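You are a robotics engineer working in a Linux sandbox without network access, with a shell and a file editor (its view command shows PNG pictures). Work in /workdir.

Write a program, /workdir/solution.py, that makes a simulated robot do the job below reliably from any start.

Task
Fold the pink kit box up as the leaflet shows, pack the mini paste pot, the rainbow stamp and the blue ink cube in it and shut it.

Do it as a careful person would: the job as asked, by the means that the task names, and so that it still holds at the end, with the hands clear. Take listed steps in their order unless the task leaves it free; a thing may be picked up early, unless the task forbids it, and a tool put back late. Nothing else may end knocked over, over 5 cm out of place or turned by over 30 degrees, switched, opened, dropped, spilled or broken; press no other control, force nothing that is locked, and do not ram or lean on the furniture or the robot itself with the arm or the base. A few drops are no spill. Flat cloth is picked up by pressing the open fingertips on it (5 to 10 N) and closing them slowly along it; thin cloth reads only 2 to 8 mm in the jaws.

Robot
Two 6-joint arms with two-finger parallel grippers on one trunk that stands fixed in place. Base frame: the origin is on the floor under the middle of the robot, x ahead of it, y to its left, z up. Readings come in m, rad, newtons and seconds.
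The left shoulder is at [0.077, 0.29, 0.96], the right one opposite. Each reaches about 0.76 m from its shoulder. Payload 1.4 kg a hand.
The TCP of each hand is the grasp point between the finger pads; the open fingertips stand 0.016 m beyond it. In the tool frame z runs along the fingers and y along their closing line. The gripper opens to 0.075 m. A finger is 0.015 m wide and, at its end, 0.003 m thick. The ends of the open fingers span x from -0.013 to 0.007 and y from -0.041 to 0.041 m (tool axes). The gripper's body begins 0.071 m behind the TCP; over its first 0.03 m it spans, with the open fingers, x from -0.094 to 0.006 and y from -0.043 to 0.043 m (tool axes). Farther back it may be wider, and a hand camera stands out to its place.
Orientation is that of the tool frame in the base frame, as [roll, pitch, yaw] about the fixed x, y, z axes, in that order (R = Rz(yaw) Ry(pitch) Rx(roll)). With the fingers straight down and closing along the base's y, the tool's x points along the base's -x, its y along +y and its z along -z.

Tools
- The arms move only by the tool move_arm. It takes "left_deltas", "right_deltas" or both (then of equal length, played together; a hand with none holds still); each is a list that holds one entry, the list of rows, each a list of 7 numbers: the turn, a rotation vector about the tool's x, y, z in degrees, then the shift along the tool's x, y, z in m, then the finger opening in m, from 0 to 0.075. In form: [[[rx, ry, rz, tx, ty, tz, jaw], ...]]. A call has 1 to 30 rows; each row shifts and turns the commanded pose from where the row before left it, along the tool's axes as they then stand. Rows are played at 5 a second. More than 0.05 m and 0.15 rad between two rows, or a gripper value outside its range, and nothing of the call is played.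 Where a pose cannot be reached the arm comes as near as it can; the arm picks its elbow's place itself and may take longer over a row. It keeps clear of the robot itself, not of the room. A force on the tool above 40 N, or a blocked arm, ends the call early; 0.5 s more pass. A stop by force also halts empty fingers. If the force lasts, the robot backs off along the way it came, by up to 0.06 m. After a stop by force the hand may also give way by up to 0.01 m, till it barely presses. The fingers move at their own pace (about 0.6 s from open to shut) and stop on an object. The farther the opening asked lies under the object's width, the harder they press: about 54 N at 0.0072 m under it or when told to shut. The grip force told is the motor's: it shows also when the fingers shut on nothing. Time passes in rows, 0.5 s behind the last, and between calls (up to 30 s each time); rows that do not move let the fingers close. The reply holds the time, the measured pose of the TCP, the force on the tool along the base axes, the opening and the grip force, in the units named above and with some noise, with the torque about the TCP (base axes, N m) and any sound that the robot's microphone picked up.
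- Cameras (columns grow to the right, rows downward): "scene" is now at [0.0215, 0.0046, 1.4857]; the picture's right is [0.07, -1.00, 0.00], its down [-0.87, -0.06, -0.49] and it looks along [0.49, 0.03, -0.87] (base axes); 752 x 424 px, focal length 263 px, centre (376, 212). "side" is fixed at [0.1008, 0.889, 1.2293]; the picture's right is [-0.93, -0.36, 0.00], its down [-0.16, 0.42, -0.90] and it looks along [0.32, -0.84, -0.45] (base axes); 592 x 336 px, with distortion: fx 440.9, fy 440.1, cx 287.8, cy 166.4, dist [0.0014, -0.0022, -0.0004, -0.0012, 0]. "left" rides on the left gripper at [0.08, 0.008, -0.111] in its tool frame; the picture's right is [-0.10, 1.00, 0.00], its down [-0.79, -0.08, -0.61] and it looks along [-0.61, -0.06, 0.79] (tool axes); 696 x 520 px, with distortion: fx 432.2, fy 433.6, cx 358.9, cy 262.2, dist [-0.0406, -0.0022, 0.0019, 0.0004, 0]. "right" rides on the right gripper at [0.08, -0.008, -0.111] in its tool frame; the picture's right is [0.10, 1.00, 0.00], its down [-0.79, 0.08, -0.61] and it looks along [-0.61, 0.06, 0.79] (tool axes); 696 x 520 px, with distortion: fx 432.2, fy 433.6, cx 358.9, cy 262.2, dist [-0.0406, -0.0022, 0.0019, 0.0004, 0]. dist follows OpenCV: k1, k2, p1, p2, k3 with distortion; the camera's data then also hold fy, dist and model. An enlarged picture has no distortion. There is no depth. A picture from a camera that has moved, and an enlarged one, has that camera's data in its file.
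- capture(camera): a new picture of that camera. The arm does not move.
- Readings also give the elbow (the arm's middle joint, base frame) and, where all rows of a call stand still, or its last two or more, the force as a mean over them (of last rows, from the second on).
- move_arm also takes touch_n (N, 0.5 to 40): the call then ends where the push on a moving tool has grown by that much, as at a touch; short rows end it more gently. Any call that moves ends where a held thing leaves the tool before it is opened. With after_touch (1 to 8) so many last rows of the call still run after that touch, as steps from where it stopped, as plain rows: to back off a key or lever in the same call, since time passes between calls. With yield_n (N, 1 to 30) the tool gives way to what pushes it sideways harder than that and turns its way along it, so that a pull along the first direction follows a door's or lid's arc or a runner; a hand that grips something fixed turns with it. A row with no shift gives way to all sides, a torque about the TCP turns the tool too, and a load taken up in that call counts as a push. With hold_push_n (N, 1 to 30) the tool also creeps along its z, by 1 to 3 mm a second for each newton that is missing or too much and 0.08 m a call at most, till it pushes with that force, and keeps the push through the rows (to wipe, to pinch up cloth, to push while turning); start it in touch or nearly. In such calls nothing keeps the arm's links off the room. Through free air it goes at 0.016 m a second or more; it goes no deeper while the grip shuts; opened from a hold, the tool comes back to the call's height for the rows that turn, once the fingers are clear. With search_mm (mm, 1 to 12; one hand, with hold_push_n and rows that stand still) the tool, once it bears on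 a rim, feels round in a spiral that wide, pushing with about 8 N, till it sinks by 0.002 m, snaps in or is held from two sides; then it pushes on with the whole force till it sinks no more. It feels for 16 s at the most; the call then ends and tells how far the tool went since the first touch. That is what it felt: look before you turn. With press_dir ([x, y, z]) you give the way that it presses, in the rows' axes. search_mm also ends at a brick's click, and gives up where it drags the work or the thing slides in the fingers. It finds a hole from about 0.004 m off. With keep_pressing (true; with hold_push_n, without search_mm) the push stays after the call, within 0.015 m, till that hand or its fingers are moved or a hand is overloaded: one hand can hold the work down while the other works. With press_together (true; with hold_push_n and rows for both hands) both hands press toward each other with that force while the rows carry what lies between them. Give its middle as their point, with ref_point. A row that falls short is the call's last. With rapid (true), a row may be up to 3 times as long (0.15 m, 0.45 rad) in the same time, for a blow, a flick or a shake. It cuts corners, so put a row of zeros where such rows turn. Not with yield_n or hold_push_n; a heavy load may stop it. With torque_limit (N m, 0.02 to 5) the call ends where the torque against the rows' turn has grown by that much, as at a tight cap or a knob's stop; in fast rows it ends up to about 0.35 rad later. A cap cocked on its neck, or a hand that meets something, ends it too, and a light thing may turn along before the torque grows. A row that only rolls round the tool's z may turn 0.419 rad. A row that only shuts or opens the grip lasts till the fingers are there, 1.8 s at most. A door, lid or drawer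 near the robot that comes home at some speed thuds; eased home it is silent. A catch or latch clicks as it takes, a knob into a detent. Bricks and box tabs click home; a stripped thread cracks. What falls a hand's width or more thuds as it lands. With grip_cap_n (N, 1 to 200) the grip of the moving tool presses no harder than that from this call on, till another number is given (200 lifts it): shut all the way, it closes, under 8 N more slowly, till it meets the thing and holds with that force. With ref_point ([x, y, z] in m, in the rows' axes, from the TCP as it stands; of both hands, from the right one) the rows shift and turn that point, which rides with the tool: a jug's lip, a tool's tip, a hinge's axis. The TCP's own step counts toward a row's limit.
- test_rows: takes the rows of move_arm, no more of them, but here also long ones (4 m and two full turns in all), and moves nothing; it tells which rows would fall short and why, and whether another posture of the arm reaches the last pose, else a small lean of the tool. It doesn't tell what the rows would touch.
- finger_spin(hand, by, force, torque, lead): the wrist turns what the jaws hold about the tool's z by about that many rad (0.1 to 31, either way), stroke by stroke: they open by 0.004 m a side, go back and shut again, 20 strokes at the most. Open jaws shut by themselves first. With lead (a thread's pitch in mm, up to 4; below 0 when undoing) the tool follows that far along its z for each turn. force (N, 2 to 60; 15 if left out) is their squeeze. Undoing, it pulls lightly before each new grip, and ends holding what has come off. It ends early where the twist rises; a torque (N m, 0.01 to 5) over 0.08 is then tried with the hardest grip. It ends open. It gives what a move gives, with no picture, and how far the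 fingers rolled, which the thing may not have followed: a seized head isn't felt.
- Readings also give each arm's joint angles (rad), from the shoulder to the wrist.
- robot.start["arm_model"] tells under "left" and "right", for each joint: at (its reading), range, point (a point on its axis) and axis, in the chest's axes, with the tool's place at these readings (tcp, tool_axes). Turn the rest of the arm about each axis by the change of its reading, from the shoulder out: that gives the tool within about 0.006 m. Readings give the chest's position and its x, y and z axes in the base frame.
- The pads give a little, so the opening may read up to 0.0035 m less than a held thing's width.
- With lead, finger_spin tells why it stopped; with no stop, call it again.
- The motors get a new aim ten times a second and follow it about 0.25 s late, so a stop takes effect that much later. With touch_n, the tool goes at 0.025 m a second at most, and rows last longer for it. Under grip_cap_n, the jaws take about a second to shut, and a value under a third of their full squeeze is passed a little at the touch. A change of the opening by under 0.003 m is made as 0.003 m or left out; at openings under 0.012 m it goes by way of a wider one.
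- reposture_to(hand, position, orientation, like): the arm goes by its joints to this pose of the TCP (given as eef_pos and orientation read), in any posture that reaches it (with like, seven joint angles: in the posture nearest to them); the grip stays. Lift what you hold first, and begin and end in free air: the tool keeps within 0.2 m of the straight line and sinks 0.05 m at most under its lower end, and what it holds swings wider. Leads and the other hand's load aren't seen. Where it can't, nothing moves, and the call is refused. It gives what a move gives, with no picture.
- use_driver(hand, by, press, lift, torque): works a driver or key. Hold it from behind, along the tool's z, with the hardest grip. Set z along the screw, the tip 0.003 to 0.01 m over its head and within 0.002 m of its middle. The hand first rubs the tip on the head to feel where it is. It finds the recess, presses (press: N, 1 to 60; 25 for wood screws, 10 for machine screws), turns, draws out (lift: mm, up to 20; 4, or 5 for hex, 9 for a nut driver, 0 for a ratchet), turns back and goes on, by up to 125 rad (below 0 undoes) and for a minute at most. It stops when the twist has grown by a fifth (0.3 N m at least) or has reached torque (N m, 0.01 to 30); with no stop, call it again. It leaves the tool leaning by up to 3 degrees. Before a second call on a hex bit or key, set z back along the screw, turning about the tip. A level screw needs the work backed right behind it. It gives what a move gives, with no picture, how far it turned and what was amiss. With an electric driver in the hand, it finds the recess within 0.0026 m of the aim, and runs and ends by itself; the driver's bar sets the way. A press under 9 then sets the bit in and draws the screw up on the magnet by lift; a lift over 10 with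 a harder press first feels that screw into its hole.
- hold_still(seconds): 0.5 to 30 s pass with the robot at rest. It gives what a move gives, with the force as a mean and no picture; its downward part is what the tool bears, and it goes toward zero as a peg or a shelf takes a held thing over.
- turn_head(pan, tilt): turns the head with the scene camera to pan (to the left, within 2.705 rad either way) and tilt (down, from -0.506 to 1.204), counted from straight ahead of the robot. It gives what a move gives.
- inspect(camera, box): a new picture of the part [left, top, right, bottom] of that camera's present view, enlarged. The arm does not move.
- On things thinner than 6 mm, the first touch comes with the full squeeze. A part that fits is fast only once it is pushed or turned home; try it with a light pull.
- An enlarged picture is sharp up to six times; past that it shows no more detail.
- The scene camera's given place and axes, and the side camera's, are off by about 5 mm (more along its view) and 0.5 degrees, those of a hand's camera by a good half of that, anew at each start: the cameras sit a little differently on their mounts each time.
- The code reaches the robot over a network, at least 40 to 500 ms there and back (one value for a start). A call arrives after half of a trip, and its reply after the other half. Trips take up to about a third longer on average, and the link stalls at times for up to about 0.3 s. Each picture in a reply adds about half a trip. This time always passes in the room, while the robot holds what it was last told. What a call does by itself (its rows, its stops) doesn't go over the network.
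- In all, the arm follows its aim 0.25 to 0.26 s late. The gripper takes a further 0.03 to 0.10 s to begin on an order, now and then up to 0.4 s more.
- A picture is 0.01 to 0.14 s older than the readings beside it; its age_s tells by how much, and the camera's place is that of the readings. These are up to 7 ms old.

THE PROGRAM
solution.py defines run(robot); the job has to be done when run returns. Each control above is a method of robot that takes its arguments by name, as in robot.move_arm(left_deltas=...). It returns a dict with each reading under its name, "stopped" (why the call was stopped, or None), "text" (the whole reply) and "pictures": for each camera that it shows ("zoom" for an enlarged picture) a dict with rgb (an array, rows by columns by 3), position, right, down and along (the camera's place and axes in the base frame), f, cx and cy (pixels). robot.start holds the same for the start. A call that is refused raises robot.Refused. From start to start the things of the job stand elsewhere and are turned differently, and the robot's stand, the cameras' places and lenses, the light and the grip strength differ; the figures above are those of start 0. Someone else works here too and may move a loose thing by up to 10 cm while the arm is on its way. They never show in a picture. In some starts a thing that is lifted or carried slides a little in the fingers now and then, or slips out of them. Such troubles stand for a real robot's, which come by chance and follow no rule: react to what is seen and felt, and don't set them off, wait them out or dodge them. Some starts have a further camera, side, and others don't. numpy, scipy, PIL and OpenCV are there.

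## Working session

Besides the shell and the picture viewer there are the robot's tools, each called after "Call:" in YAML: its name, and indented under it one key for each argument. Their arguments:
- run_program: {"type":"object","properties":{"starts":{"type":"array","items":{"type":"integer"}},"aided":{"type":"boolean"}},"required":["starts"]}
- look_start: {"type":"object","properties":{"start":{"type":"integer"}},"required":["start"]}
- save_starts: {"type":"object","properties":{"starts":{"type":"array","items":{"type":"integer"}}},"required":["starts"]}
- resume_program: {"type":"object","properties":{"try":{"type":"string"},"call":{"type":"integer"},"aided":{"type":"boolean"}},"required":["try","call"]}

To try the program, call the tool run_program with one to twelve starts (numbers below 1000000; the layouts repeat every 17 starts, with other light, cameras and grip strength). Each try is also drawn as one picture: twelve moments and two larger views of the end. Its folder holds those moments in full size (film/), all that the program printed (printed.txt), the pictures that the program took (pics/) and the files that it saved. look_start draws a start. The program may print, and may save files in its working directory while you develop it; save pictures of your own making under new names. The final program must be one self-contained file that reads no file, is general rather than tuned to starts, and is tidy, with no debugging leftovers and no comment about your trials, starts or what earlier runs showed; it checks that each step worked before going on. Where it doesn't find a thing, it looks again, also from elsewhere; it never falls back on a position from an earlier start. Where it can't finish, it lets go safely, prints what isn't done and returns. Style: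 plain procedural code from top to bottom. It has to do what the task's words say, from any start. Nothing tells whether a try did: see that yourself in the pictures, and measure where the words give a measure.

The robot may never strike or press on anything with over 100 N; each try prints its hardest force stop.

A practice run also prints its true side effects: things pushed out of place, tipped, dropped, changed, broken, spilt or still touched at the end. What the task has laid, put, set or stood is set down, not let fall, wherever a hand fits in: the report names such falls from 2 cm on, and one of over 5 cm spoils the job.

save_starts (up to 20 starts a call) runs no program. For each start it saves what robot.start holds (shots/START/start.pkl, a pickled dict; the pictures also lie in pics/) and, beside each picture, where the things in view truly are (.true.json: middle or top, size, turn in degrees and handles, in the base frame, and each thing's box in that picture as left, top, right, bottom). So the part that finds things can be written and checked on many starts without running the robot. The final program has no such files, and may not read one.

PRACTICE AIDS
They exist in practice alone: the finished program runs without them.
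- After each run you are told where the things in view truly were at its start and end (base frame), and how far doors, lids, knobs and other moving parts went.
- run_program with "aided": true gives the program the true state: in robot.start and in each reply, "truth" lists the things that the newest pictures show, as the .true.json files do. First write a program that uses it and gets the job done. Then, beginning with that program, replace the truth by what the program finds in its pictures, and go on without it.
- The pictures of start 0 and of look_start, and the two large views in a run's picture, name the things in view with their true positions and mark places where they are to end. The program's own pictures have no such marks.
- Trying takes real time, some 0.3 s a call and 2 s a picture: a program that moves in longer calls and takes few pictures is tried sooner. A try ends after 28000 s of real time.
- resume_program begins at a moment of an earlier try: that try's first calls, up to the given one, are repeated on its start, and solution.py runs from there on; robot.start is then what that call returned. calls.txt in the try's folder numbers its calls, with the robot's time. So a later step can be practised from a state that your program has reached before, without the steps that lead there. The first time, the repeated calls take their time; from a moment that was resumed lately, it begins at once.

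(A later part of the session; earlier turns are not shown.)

View /tmp/a.png

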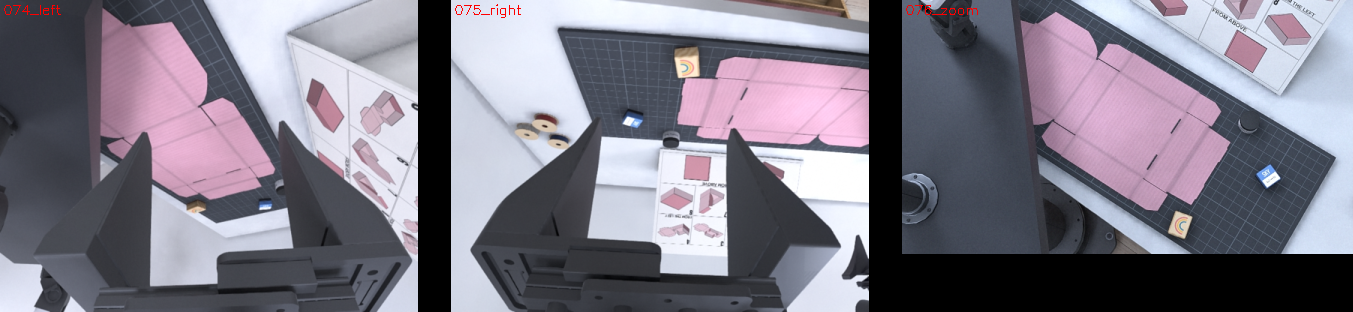

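Call:
run_program:
  starts: [5,2,1,6]
  aided: true

```text
start 5: the program ran to its end; ended at 570 s after 256 calls; force stops 0; side effects: none; picture: runs/055_start5/film.png
truly, at the start (base frame, m): pink kit box middle [0.432, 0.108, 0.739], turned 0.0 degrees; mini paste pot middle [0.266, -0.178, 0.749], turned -130.0 degrees; pink kit box inside top [0.432, 0.11, 0.74], turned 0.0 degrees; rainbow stamp middle [0.534, -0.234, 0.749], turned 17.0 degrees; blue ink cube middle [0.327, -0.089, 0.748], turned 0.0 degrees; pink kit box left side middle [0.325, 0.108, 0.739], turned to -0.0 degrees (shut 90.0, open 0.0); pink kit box left back ear middle [0.324, 0.218, 0.739], turned to 0.0 degrees (shut 90.0, open 0.0); pink kit box left front ear middle [0.325, -0.004, 0.739], turned to -0.0 degrees (shut 90.0, open 0.0); black project board middle [0.437, 0.12, 0.734], turned -90.0 degrees; pink kit box back wall middle [0.431, 0.219, 0.739], turned to -0.0 degrees (shut 90.0, open 0.0); pink kit box front wall middle [0.432, -0.002, 0.739], turned to -0.0 degrees (shut 90.0, open 0.0); pink kit box inner wall middle [0.432, -0.059, 0.739], turned to -0.0 degrees (shut 90.0, open 0.0); pink kit box left lid wing middle [0.332, 0.329, 0.739], turned to 0.0 degrees (shut 90.0, open 0.0); pink kit box wall top middle [0.432, -0.031, 0.739], turned to -0.0 degrees (shut 90.0, open 0.0); pink kit box right side middle [0.539, 0.109, 0.739], turned to -0.0 degrees (shut 90.0, open 0.0); pink kit box lid middle [0.431, 0.326, 0.739], turned to 0.0 degrees (shut 90.0, open 0.0)
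truly, at the end (base frame, m): pink kit box middle [0.383, 0.044, 0.739], turned 23.0 degrees; mini paste pot middle [0.266, -0.178, 0.749], turned -130.0 degrees; pink kit box inside top [0.383, 0.045, 0.74], turned 23.0 degrees; rainbow stamp middle [0.534, -0.234, 0.749], turned 17.0 degrees; blue ink cube middle [0.301, -0.261, 0.748], turned 90.0 degrees; pink kit box lid flap middle [0.256, 0.338, 0.739], turned to 0.0 degrees (shut 90.0, open 0.0); pink kit box left front ear middle [0.349, -0.092, 0.764], turned to -1.2 degrees (shut 90.0, open 0.0); pink kit box lid middle [0.297, 0.244, 0.74], turned to -1.3 degrees (shut 90.0, open 0.0); pink kit box right lid wing middle [0.385, 0.286, 0.741], turned to 3.8 degrees (shut 90.0, open 0.0); pink kit box left lid wing middle [0.205, 0.209, 0.74], turned to 0.0 degrees (shut 90.0, open 0.0); pink kit box inner wall middle [0.45, -0.109, 0.74], turned to 1.3 degrees (shut 90.0, open 0.0); pink kit box wall top middle [0.438, -0.083, 0.739], turned to -0.0 degrees (shut 90.0, open 0.0); pink kit box front wall middle [0.427, -0.057, 0.739], turned to -0.0 degrees (shut 90.0, open 0.0); pink kit box left side middle [0.305, 0.01, 0.765], turned to 80.3 degrees (shut 90.0, open 0.0); red ribbon reel middle [0.55, -0.37, 0.739], turned -90.0 degrees; pink kit box right back ear middle [0.417, 0.179, 0.765], turned to -1.3 degrees (shut 90.0, open 0.0)
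truly, parts that move: pink kit box left side turns from 90 (shut) to 0 (open) degrees: -0 at the start, -0 to 143.4 on the way, 80.3 at the end; pink kit box left back ear turns from 90 (shut) to 0 (open) degrees: 0 at the start, -6.4 to 0 on the way, -1.2 at the end; pink kit box left front ear turns from 90 (shut) to 0 (open) degrees: -0 at the start, -6.4 to -0 on the way, -1.2 at the end; pink kit box back wall turns from 90 (shut) to 0 (open) degrees: -0 at the start, -0 to 15.7 on the way, 1.1 at the end; pink kit box front wall turns from 90 (shut) to 0 (open) degrees: -0 at the start, -0 to 0.5 on the way, -0 at the end; pink kit box inner wall turns from 90 (shut) to 0 (open) degrees: -0 at the start, -0 to 1.3 on the way, 1.3 at the end; pink kit box left lid wing turns from 90 (shut) to 0 (open) degrees: 0 at the start, 0 to 0 on the way, 0 at the end; pink kit box wall top turns from 90 (shut) to 0 (open) degrees: -0 at the start, -0.1 to 0.1 on the way, -0 at the end

start 2: the program ran to its end; ended at 333 s after 166 calls; force stops 0; side effects: none; picture: runs/055_start2/film.png
truly, at the start (base frame, m): pink kit box middle [0.35, 0.104, 0.739], turned 47.0 degrees; mini paste pot middle [0.586, 0.061, 0.752], turned -40.0 degrees; pink kit box inside top [0.349, 0.105, 0.74], turned 47.0 degrees; rainbow stamp middle [0.41, -0.118, 0.749], turned 60.0 degrees; blue ink cube middle [0.599, -0.055, 0.748], turned 25.0 degrees; pink kit box left front ear middle [0.359, -0.05, 0.739], turned to -0.0 degrees (shut 90.0, open 0.0); pink kit box left side middle [0.277, 0.025, 0.739], turned to -0.0 degrees (shut 90.0, open 0.0); pink kit box back wall middle [0.268, 0.179, 0.739], turned to -0.0 degrees (shut 90.0, open 0.0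); black project board middle [0.345, 0.115, 0.734], turned -43.0 degrees; pink kit box right back ear middle [0.341, 0.257, 0.739], turned to 0.0 degrees (shut 90.0, open 0.0); pink kit box front wall middle [0.431, 0.029, 0.739], turned to -0.0 degrees (shut 90.0, open 0.0); pink kit box wall top middle [0.452, 0.01, 0.739], turned to -0.0 degrees (shut 90.0, open 0.0); pink kit box left back ear middle [0.196, 0.1, 0.739], turned to 0.0 degrees (shut 90.0, open 0.0); pink kit box inner wall middle [0.472, -0.009, 0.739], turned to -0.0 degrees (shut 90.0, open 0.0); pink kit box lid middle [0.19, 0.251, 0.739], turned to 0.0 degrees (shut 90.0, open 0.0); pink kit box right side middle [0.422, 0.183, 0.739], turned to -0.0 degrees (shut 90.0, open 0.0)
truly, at the end (base frame, m): pink kit box middle [0.381, 0.034, 0.739], turned 25.0 degrees; mini paste pot middle [0.586, 0.061, 0.752], turned -40.0 degrees; pink kit box inside top [0.381, 0.035, 0.74], turned 25.0 degrees; rainbow stamp middle [0.507, -0.218, 0.749], turned -12.0 degrees; blue ink cube middle [0.599, -0.055, 0.748], turned 25.0 degrees; pink kit box lid flap middle [0.246, 0.324, 0.743], turned to 0.0 degrees (shut 90.0, open 0.0); pink kit box left front ear middle [0.344, -0.106, 0.762], turned to -0.0 degrees (shut 90.0, open 0.0); shut purple tin middle [0.085, 0.552, 0.74], turned -33.0 degrees; shut green tin middle [0.164, 0.624, 0.74], turned -40.0 degrees; pink kit box right lid wing middle [0.377, 0.276, 0.742], turned to 1.4 degrees (shut 90.0, open 0.0); pink kit box lid middle [0.289, 0.231, 0.742], turned to -1.6 degrees (shut 90.0, open 0.0); pink kit box inner wall middle [0.452, -0.117, 0.74], turned to -0.0 degrees (shut 90.0, open 0.0); pink kit box wall top middle [0.44, -0.092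, 0.74], turned to 0.0 degrees (shut 90.0, open 0.0); pink kit box left lid wing middle [0.199, 0.193, 0.742], turned to 0.0 degrees (shut 90.0, open 0.0); shut orange tin middle [0.082, 0.636, 0.74], turned -65.0 degrees; pink kit box front wall middle [0.428, -0.066, 0.739], turned to 0.6 degrees (shut 90.0, open 0.0)
truly, parts that move: pink kit box left front ear turns from 90 (shut) to 0 (open) degrees: -0 at the start, -0.1 to 0.2 on the way, -0 at the end; pink kit box left side turns from 90 (shut) to 0 (open) degrees: -0 at the start, -0 to 113.7 on the way, 62.4 at the end; pink kit box back wall turns from 90 (shut) to 0 (open) degrees: -0 at the start, -0.8 to 23.6 on the way, 2.1 at the end; pink kit box right back ear turns from 90 (shut) to 0 (open) degrees: 0 at the start, 0 to 0.4 on the way, 0.4 at the end; pink kit box front wall turns from 90 (shut) to 0 (open) degrees: -0 at the start, -0 to 0.6 on the way, 0.6 at the end; pink kit box wall top turns from 90 (shut) to 0 (open) degrees: -0 at the start, -0 to -0 on the way, 0 at the end; pink kit box left back ear turns from 90 (shut) to 0 (open) degrees: 0 at the start, -2.4 to 0 on the way, -1.3 at the end; pink kit box inner wall turns from 90 (shut) to 0 (open) degrees: -0 at the start, -0 to -0 on the way, -0 at the end

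start 1: the program ran to its end; ended at 78 s after 29 calls; force stops 0; side effects: none; picture: runs/055_start1/film.png
truly, at the start (base frame, m): pink kit box middle [0.367, 0.16, 0.739], turned -1.0 degrees; mini paste pot middle [0.436, -0.162, 0.752], turned 92.0 degrees; pink kit box inside top [0.367, 0.161, 0.74], turned -1.0 degrees; rainbow stamp middle [0.365, -0.167, 0.749], turned -100.0 degrees; blue ink cube middle [0.226, -0.164, 0.748], turned -133.0 degrees; pink kit box front wall middle [0.366, 0.049, 0.739], turned to -0.0 degrees (shut 90.0, open 0.0); pink kit box left front ear middle [0.259, 0.049, 0.739], turned to -0.0 degrees (shut 90.0, open 0.0); pink kit box left side middle [0.26, 0.161, 0.739], turned to -0.0 degrees (shut 90.0, open 0.0); pink kit box wall top middle [0.366, 0.021, 0.739], turned to -0.0 degrees (shut 90.0, open 0.0); black project board middle [0.373, 0.171, 0.734], turned -91.0 degrees; pink kit box inner wall middle [0.366, -0.007, 0.739], turned to -0.0 degrees (shut 90.0, open 0.0); pink kit box right front ear middle [0.473, 0.047, 0.739], turned to -0.0 degrees (shut 90.0, open 0.0); pink kit box right side middle [0.475, 0.158, 0.739], turned to -0.0 degrees (shut 90.0, open 0.0); pink kit box back wall middle [0.369, 0.27, 0.739], turned to -0.0 degrees (shut 90.0, open 0.0); pink kit box left back ear middle [0.262, 0.271, 0.739], turned to 0.0 degrees (shut 90.0, open 0.0); pink kit box right back ear middle [0.475, 0.268, 0.739], turned to 0.0 degrees (shut 90.0, open 0.0)
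truly, at the end (base frame, m): pink kit box middle [0.367, 0.16, 0.739], turned -1.0 degrees; mini paste pot middle [0.436, -0.162, 0.752], turned 92.0 degrees; pink kit box inside top [0.367, 0.161, 0.74], turned -1.0 degrees; rainbow stamp middle [0.365, -0.167, 0.749], turned -100.0 degrees; blue ink cube middle [0.226, -0.164, 0.748], turned -133.0 degrees; pink kit box left back ear middle [0.262, 0.271, 0.739], turned to 0.0 degrees (shut 90.0, open 0.0); pink kit box left lid wing middle [0.272, 0.382, 0.739], turned to 0.0 degrees (shut 90.0, open 0.0); pink kit box left side middle [0.26, 0.161, 0.739], turned to -0.0 degrees (shut 90.0, open 0.0); pink kit box back wall middle [0.369, 0.27, 0.739], turned to -0.0 degrees (shut 90.0, open 0.0); pink kit box lid middle [0.37, 0.377, 0.739], turned to 0.0 degrees (shut 90.0, open 0.0); black project board middle [0.373, 0.171, 0.734], turned -91.0 degrees; pink kit box left front ear middle [0.259, 0.049, 0.739], turned to -0.0 degrees (shut 90.0, open 0.0); pink kit box lid flap middle [0.371, 0.48, 0.739], turned to 0.0 degrees (shut 90.0, open 0.0); pink kit box right back ear middle [0.475, 0.268, 0.739], turned to 0.0 degrees (shut 90.0, open 0.0); pink kit box right lid wing middle [0.468, 0.38, 0.739], turned to 0.0 degrees (shut 90.0, open 0.0); pink kit box front wall middle [0.366, 0.049, 0.739], turned to -0.0 degrees (shut 90.0, open 0.0)
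truly, parts that move: pink kit box front wall turns from 90 (shut) to 0 (open) degrees: -0 at the start, -0 to -0 on the way, -0 at the end; pink kit box left front ear turns from 90 (shut) to 0 (open) degrees: -0 at the start, -0 to -0 on the way, -0 at the end; pink kit box left side turns from 90 (shut) to 0 (open) degrees: -0 at the start, -0 to -0 on the way, -0 at the end; pink kit box wall top turns from 90 (shut) to 0 (open) degrees: -0 at the start, -0 to -0 on the way, -0 at the end; pink kit box inner wall turns from 90 (shut) to 0 (open) degrees: -0 at the start, -0 to -0 on the way, -0 at the end; pink kit box right front ear turns from 90 (shut) to 0 (open) degrees: -0 at the start, -0 to -0 on the way, -0 at the end; pink kit box right side turns from 90 (shut) to 0 (open) degrees: -0 at the start, -0 to -0 on the way, -0 at the end; pink kit box back wall turns from 90 (shut) to 0 (open) degrees: -0 at the start, -0 to -0 on the way, -0 at the end

start 6: the program ran to its end; ended at 586 s after 271 calls; force stops 0; side effects: none; picture: runs/055_start6/film.png
truly, at the start (base frame, m): pink kit box middle [0.473, 0.143, 0.739], turned 0.0 degrees; mini paste pot middle [0.476, -0.183, 0.752], turned -13.0 degrees; pink kit box inside top [0.474, 0.145, 0.74], turned 0.0 degrees; rainbow stamp middle [0.497, -0.093, 0.749], turned 71.0 degrees; blue ink cube middle [0.606, -0.189, 0.748], turned 113.0 degrees; pink kit box left side middle [0.366, 0.144, 0.739], turned to -0.0 degrees (shut 90.0, open 0.0); pink kit box left front ear middle [0.366, 0.033, 0.739], turned to -0.0 degrees (shut 90.0, open 0.0); pink kit box left back ear middle [0.368, 0.254, 0.739], turned to 0.0 degrees (shut 90.0, open 0.0); black project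 board middle [0.479, 0.155, 0.734], turned -90.0 degrees; pink kit box front wall middle [0.473, 0.033, 0.739], turned to -0.0 degrees (shut 90.0, open 0.0); pink kit box back wall middle [0.474, 0.254, 0.739], turned to -0.0 degrees (shut 90.0, open 0.0); pink kit box wall top middle [0.472, 0.004, 0.739], turned to -0.0 degrees (shut 90.0, open 0.0); pink kit box inner wall middle [0.472, -0.024, 0.739], turned to -0.0 degrees (shut 90.0, open 0.0); pink kit box left lid wing middle [0.377, 0.366, 0.739], turned to 0.0 degrees (shut 90.0, open 0.0); pink kit box right side middle [0.581, 0.143, 0.739], turned to -0.0 degrees (shut 90.0, open 0.0); pink kit box lid middle [0.475, 0.361, 0.739], turned to 0.0 degrees (shut 90.0, open 0.0)
truly, at the end (base frame, m): pink kit box middle [0.414, 0.042, 0.739], turned 21.0 degrees; mini paste pot middle [0.476, -0.183, 0.752], turned -13.0 degrees; pink kit box inside top [0.413, 0.043, 0.74], turned 21.0 degrees; rainbow stamp middle [0.34, -0.227, 0.749], turned 0.0 degrees; blue ink cube middle [0.606, -0.189, 0.748], turned 113.0 degrees; pink kit box lid flap middle [0.297, 0.341, 0.739], turned to 0.0 degrees (shut 90.0, open 0.0); pink kit box left front ear middle [0.374, -0.093, 0.764], turned to -1.2 degrees (shut 90.0, open 0.0); pink kit box lid middle [0.335, 0.245, 0.74], turned to -1.4 degrees (shut 90.0, open 0.0); pink kit box left lid wing middle [0.242, 0.213, 0.74], turned to -0.0 degrees (shut 90.0, open 0.0); pink kit box right lid wing middle [0.424, 0.284, 0.743], turned to 10.8 degrees (shut 90.0, open 0.0); pink kit box inner wall middle [0.474, -0.114, 0.74], turned to 1.3 degrees (shut 90.0, open 0.0); pink kit box wall top middle [0.464, -0.087, 0.739], turned to 0.0 degrees (shut 90.0,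 open 0.0); pink kit box front wall middle [0.454, -0.061, 0.739], turned to -0.0 degrees (shut 90.0, open 0.0); pink kit box left side middle [0.334, 0.011, 0.765], turned to 80.4 degrees (shut 90.0, open 0.0); pink kit box left back ear middle [0.294, 0.114, 0.764], turned to -1.2 degrees (shut 90.0, open 0.0); pink kit box right back ear middle [0.456, 0.176, 0.764], turned to -9.8 degrees (shut 90.0, open 0.0)
truly, parts that move: pink kit box left side turns from 90 (shut) to 0 (open) degrees: -0 at the start, -0 to 143.2 on the way, 80.4 at the end; pink kit box left front ear turns from 90 (shut) to 0 (open) degrees: -0 at the start, -6.4 to -0 on the way, -1.2 at the end; pink kit box left back ear turns from 90 (shut) to 0 (open) degrees: 0 at the start, -6.4 to 0 on the way, -1.2 at the end; pink kit box front wall turns from 90 (shut) to 0 (open) degrees: -0 at the start, -0 to 0.7 on the way, -0 at the end; pink kit box back wall turns from 90 (shut) to 0 (open) degrees: -0 at the start, -0.4 to 15.2 on the way, 1.1 at the end; pink kit box wall top turns from 90 (shut) to 0 (open) degrees: -0 at the start, -0.1 to -0 on the way, 0 at the end; pink kit box inner wall turns from 90 (shut) to 0 (open) degrees: -0 at the start, -0 to 1.3 on the way, 1.3 at the end; pink kit box left lid wing turns from 90 (shut) to 0 (open) degrees: 0 at the start, 0 to 0 on the way, -0 at the end
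```

```bash
cd /workdir; for s in 5 2 1 6; do echo "--- $s"; grep -v "^cal " data/log_e$s.txt | tr '\n' ';' | cut -c1-3800; echo; done
```

```text
--- 5
LOOK 30   B 0/0.0>0/0.0 ;no fit;LOOK 55   B 0/0.0>0/0.0 ;board 0.773;LOOK 58 lr  B 0/0.0>0/0.0 ;gauge [-2.  0. -1.] board [-1.1 -8.   0. ] 0.02 [ 0.1 -0.1  0.3 -0.9  0.8  2. ] [-0.2  0.3 -0.1  1.8 -1.4 -0.4];OK calibrated 59  124s;place 0.38 0.05 24.0;== clear the blue ink cube;move blue ink cube right 0.0 0.0 [ 0.3  -0.26];LOOK 64 r  B 0/0.0>1/0.0 ;  grip 70 1 0 2 g34.8 ;  down 75 0 0 7 g34.5  B 0/0;LOOK 82 lr  B 0/0.0>0/0.0 ;OK clear the blue ink cube 82  153s;== start the sides;lift inf;lift 1.732;slide left 0.039 0.04 24.0 0.012;LOOK 86 l  B 0/0.0>0/0.0 ;LOOK 100 lr  B 0/0.5>0/0.0 ;lift 1.723;LOOK 107 r  B 0/0.0>0/0.0 ;  up 121 4 1 0 g39.7 ;  deep 122 -2 0 -4 g39.7 ;  shut 124 0 0 0 g1.2 ls=69 B 1/0;  placed 130 0 -1 0 g1.2 ;prefold right side right left side 2.863 60;LOOK 134 l H B 2/0.2>0/0.1 ;  raised 138 -16 -8 -10 g1.2 ;  down 144 0 1 0 g1.2 ls=75 rs=24 B 1/0;bend 114;  bent 146 0 0 -1 g1.2 ;LOOK 155 lr  B 1/0.2>1/0.0 ls 64>66(63) rlw 0>0(4) ;OK start the sides 155 ls=66 rs=25 312s;== fold the right side;side right side 140 3.953 left 30;LOOK 159 l  B 1/0.0>0/0.0 ls 66>66(63) rlw 0>0(4) ;  over 168 1 -2 4 g31.0 ;  captured 170 0 0 0 g3.2 ;bend 144;  bent 171 -5 2 -6 g1.2 ;LOOK 180 lr  B 4/0.3>1/0.1 rlw 0>0(4) ;OK fold the right side 180 ls=65 rs=81 358s;== fold the left side;side left side 140 0.571 left 0;LOOK 185 l  B 1/0.1>1/0.0 ;  over 189 0 -2 -1 g30.2 ;  captured 190 0 0 0 g1.2 ;bend 144;  bent 191 2 0 0 g1.2 ;LOOK 200 lr  B 1/0.4>1/0.1 rlw 0>0(4) ;OK fold the left side 200 ls=83 rs=80 403s;== fold the right front ear;sweep right front ear right 3.477 1.662;LOOK 207 r  B 1/0.0>0/0.0 ;  end 212 15 5 6 g0.0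 ;  borne 216 7 0 2 g0.0 ls=80 rs=138 B 0/0;LOOK 228 lr  B 1/0.6>1/0.1 rlw 0>0(4) ;== fold the right front ear;sweep right front ear right 2.959 1.431;LOOK 235 r  B 0/0.1>0/0.2 ;  end 240 17 4 7 g0.0 ;  borne 244 9 0 2 g0.0 ls=80 rs=138 B 1/0;LOOK 256 lr  B 1/0.2>1/0.0 rlw 0>0(4) ;TROUBLE fold the right front ear ['<lambda>', 'do_job', 'ensure'];OK trouble 256 ls=83 rs=88 507s;

--- 2
LOOK 31   B 0/0.0>0/0.0 pot 1000? ;no fit;LOOK 56   B 0/0.0>0/0.0 pot 1000? ;board 0.727;LOOK 59 lr  B 0/0.0>0/0.0 ;gauge [ 0.5 -0.1 -0.1] board [-1.5  3.3  0. ] 0.46 [ 0.2  0.7  0.3  0.9  0.1 -1.9] [-0.2  0.2  0.4 -2.1 -0.6  0.3];OK calibrated 60  124s;place 0.38 0.03 24.0;== clear the rainbow stamp;move rainbow stamp right 0.915 0.0 [ 0.5  -0.22];LOOK 65 r  B 0/0.0>0/0.0 stamp 8 ;clear the rainbow stamp: the rainbow stamp lies 67 mm from where it was expected;LOOK 69 lr  B 0/0.0>0/0.0 ;== clear the rainbow stamp;move rainbow stamp right 1.215 6.0 [ 0.5  -0.22];LOOK 73 r  B 0/0.0>0/0.0 ;  grip 76 -1 0 -4 g34.5 ;  down 80 -1 0 -1 g34.5  B 0/0;LOOK 87 lr  B 0/0.0>0/0.0 ;OK clear the rainbow stamp 87  160s;== start the sides;lift inf;lift 1.213;slide left 0.039 0.04 12.0 0.012;LOOK 92 l  B 0/0.0>0/0.0 ;LOOK 105 lr  B 3/0.1>0/0.0 iw -0>0(90) BAD;lift 1.278;LOOK 112 r  B 0/0.1>0/0.0 ;  up 126 4 3 2 g39.7 ;  deep 127 0 -1 -3 g39.7 ;  shut 129 0 0 0 g1.2 ls=69 B 0/0;  placed 135 3 3 2 g1.2 ;prefold right side right left side 2.556 68;LOOK 139 l H B 4/0.8>1/0.6 ;  raised 143 -19 -10 -10 g1.2 ;  down 149 2 1 1 g1.2 bw=4 ls=74 rs=28 B 2/1;bend 114;  bent 151 0 0 -1 g1.2 ;LOOK 160 lr  B 1/0.2>2/0.0 ls 64>66(62) ;OK start the sides 160 ls=66 rs=26 317s;== fold the right side;fold the right side: no hand finds a way to fold the right side;LOOK 163 lr  B 1/0.0>1/0.0 ;== fold the right side;fold the right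 side: no hand finds a way to fold the right side;LOOK 166 lr  B 1/0.0>1/0.1 ;TROUBLE fold the right side ['<lambda>', 'do_job', 'ensure'];OK trouble 166 ls=66 rs=26 324s;

--- 1
TROUBLE left hand out of reach, approached as far as the arm can: row 21 (row 21: the arm would meet the robot's body; short by 0.006 m and 0.052 rad) ['<lambda>', 'begin', 'calibrate', 'rest', 'travel', 'swing', 'run_joints', 'send', 'play'];OK trouble 29  58s;

--- 6
LOOK 29   B 0/0.0>0/0.0 pot 1000? ;LOOK 54   B 0/0.0>0/0.0 pot 1000? ;board 0.755;LOOK 57 lr  B 0/0.0>0/0.0 ;gauge [-1.   0.9 -3.6] board [-2.9 -7.1  0. ] -0.42 [-1.1 -0.   0.3  4.1 -2.8  1.7] [ 0.1 -0.4  0.7  3.8 -1.1 -0.7];OK calibrated 58  129s;place 0.41 0.05 24.0;== clear the rainbow stamp;move rainbow stamp right 0.463 6.0 [ 0.34 -0.23];LOOK 63 r  B 0/0.0>0/0.0 ;  grip 70 -2 -1 -3 g34.5 ;  down 77 0 0 -3 g34.5  B 0/0;LOOK 84 lr  B 1/0.0>0/0.0 ;OK clear the rainbow stamp 84  163s;== start the sides;lift inf;lift 2.228;slide left 0.04 0.04 30.0 0.012;LOOK 88 l  B 0/0.0>0/0.0 ;LOOK 104 lr  B 2/0.2>0/0.0 stamp 4 ;lift 2.312;LOOK 111 r  B 0/0.0>0/0.0 ;  up 125 4 0 3 g39.8 ;  deep 126 -1 1 -3 g39.8 ;  shut 128 0 0 0 g1.0 ls=68 B 1/1;  placed 134 2 1 1 g1.0 ;prefold right side right left side 3.377 60;LOOK 138 l H B 3/0.2>0/0.3 ;  raised 142 -12 -7 -10 g1.0 ;  down 148 0 -1 0 g1.0 ls=75 rs=27 B 2/0;bend 108;  bent 150 0 -2 -1 g1.0 ;LOOK 159 lr  B 2/0.3>1/0.1 ls 60>63(59) rlw 0>0(11) stamp 8 BAD;OK start the sides 159 ls=63 rs=27 rlw=11 328s;== fold the right side;side right side 140 4.291 left 30;LOOK 163 l  B 1/0.0>0/0.1 ls 63>62(59) ;  over 177 1 -2 5 g31.0 ;  captured 179 0 0 0 g2.0 ;bend 144;  bent 180 -3 -3 -2 g1.8 ;LOOK 189 lr  B 3/0.1>1/0.1 stamp 9 BAD;OK fold the right side 189 ls=62 rs=82 rlw=11 374s;== fold the left side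;side left side 140 0.64 left 0;LOOK 194 l  B 1/0.1>1/0.1 ;  over 202 -1 1 -1 g29.7 ;  captured 203 0 0 0 g1.0 ;bend 144;  bent 204 1 -1 0 g1.0 ;LOOK 213 lr  B 2/0.4>1/0.1 stamp 9 BAD;OK fold the left side 213 ls=83 rs=82 rlw=11 422s;== fold the right front ear;sweep right front ear right 4.389 1.938;LOOK 220 r  B 1/0.1>0/0.1 ;  end 227 16 6 11 g0.0 ;  borne 231 11 1 6 g0.0 ls=80 rs=124 rbe=-22 B 1/0;LOOK 243 lr  B 3/1.6>1/0.3 ls 83>83(80) rbe -0>-0(-10) stamp 4 BAD;== fold the right front ear;sweep right front ear right 2.964 1.7;LOOK 250 r  B 1/0.3>2/0.5 ls 83>85(80) rs 88>88(85) ;  end 255 18 0 7 g0.0 ;  borne 259 13 -4 3 g0.0 ls=80 rs=140 rfe=-3 rbe=-10 B 1/0;LOOK 271 lr  B 1/0.1>1/0.4 ls 85>84(80) stamp 5 ;TROUBLE fold the right front ear ['<lambda>', 'do_job', 'ensure'];OK trouble 271 ls=84 rs=88 rbe=-10 rlw=11 532s;
```

```bash
cd /workdir && ls && wc -l dev/*.py && cat mk.sh dev/fresh.txt
```

```text
__pycache__
alltruth.py
data
dev
dev_ctx3
dev_ctx6
dev_ctx7
geo.py
mk.sh
off.sh
pics
runs
shots
solution.py
start0
state
v.sh
   145 dev/act.py
    39 dev/base0.py
    28 dev/cal.py
    60 dev/cal0.py
    22 dev/cam.py
   111 dev/core.py
   116 dev/ctl.py
   105 dev/dbg.py
     5 dev/dumps.py
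    41 dev/fitcol.py
   138 dev/geo.py
   175 dev/job1.py
    48 dev/job2.py
    62 dev/job3.py
    56 dev/job4.py
    81 dev/job5.py
    28 dev/kin.py
    15 dev/plot.py
   149 dev/see.py
     8 dev/shots.py
    74 dev/things.py
    58 dev/vis0.py
    28 dev/vt.py
  1592 total
#!/bin/bash
# usage: mk.sh [outfile] < body
o=${1:-solution.py}
(cd dev; cat core.py ctl.py geo.py see.py cal.py things.py act.py job?.py dbg.py; cat) > $o; python3 -m py_compile $o
def run(robot):
    guard(lambda: (begin(robot, 'e', tries=2, crutch=True, reps=['borne', 'squeezed', 'shut', 'down', 'open']), do_job()))
```

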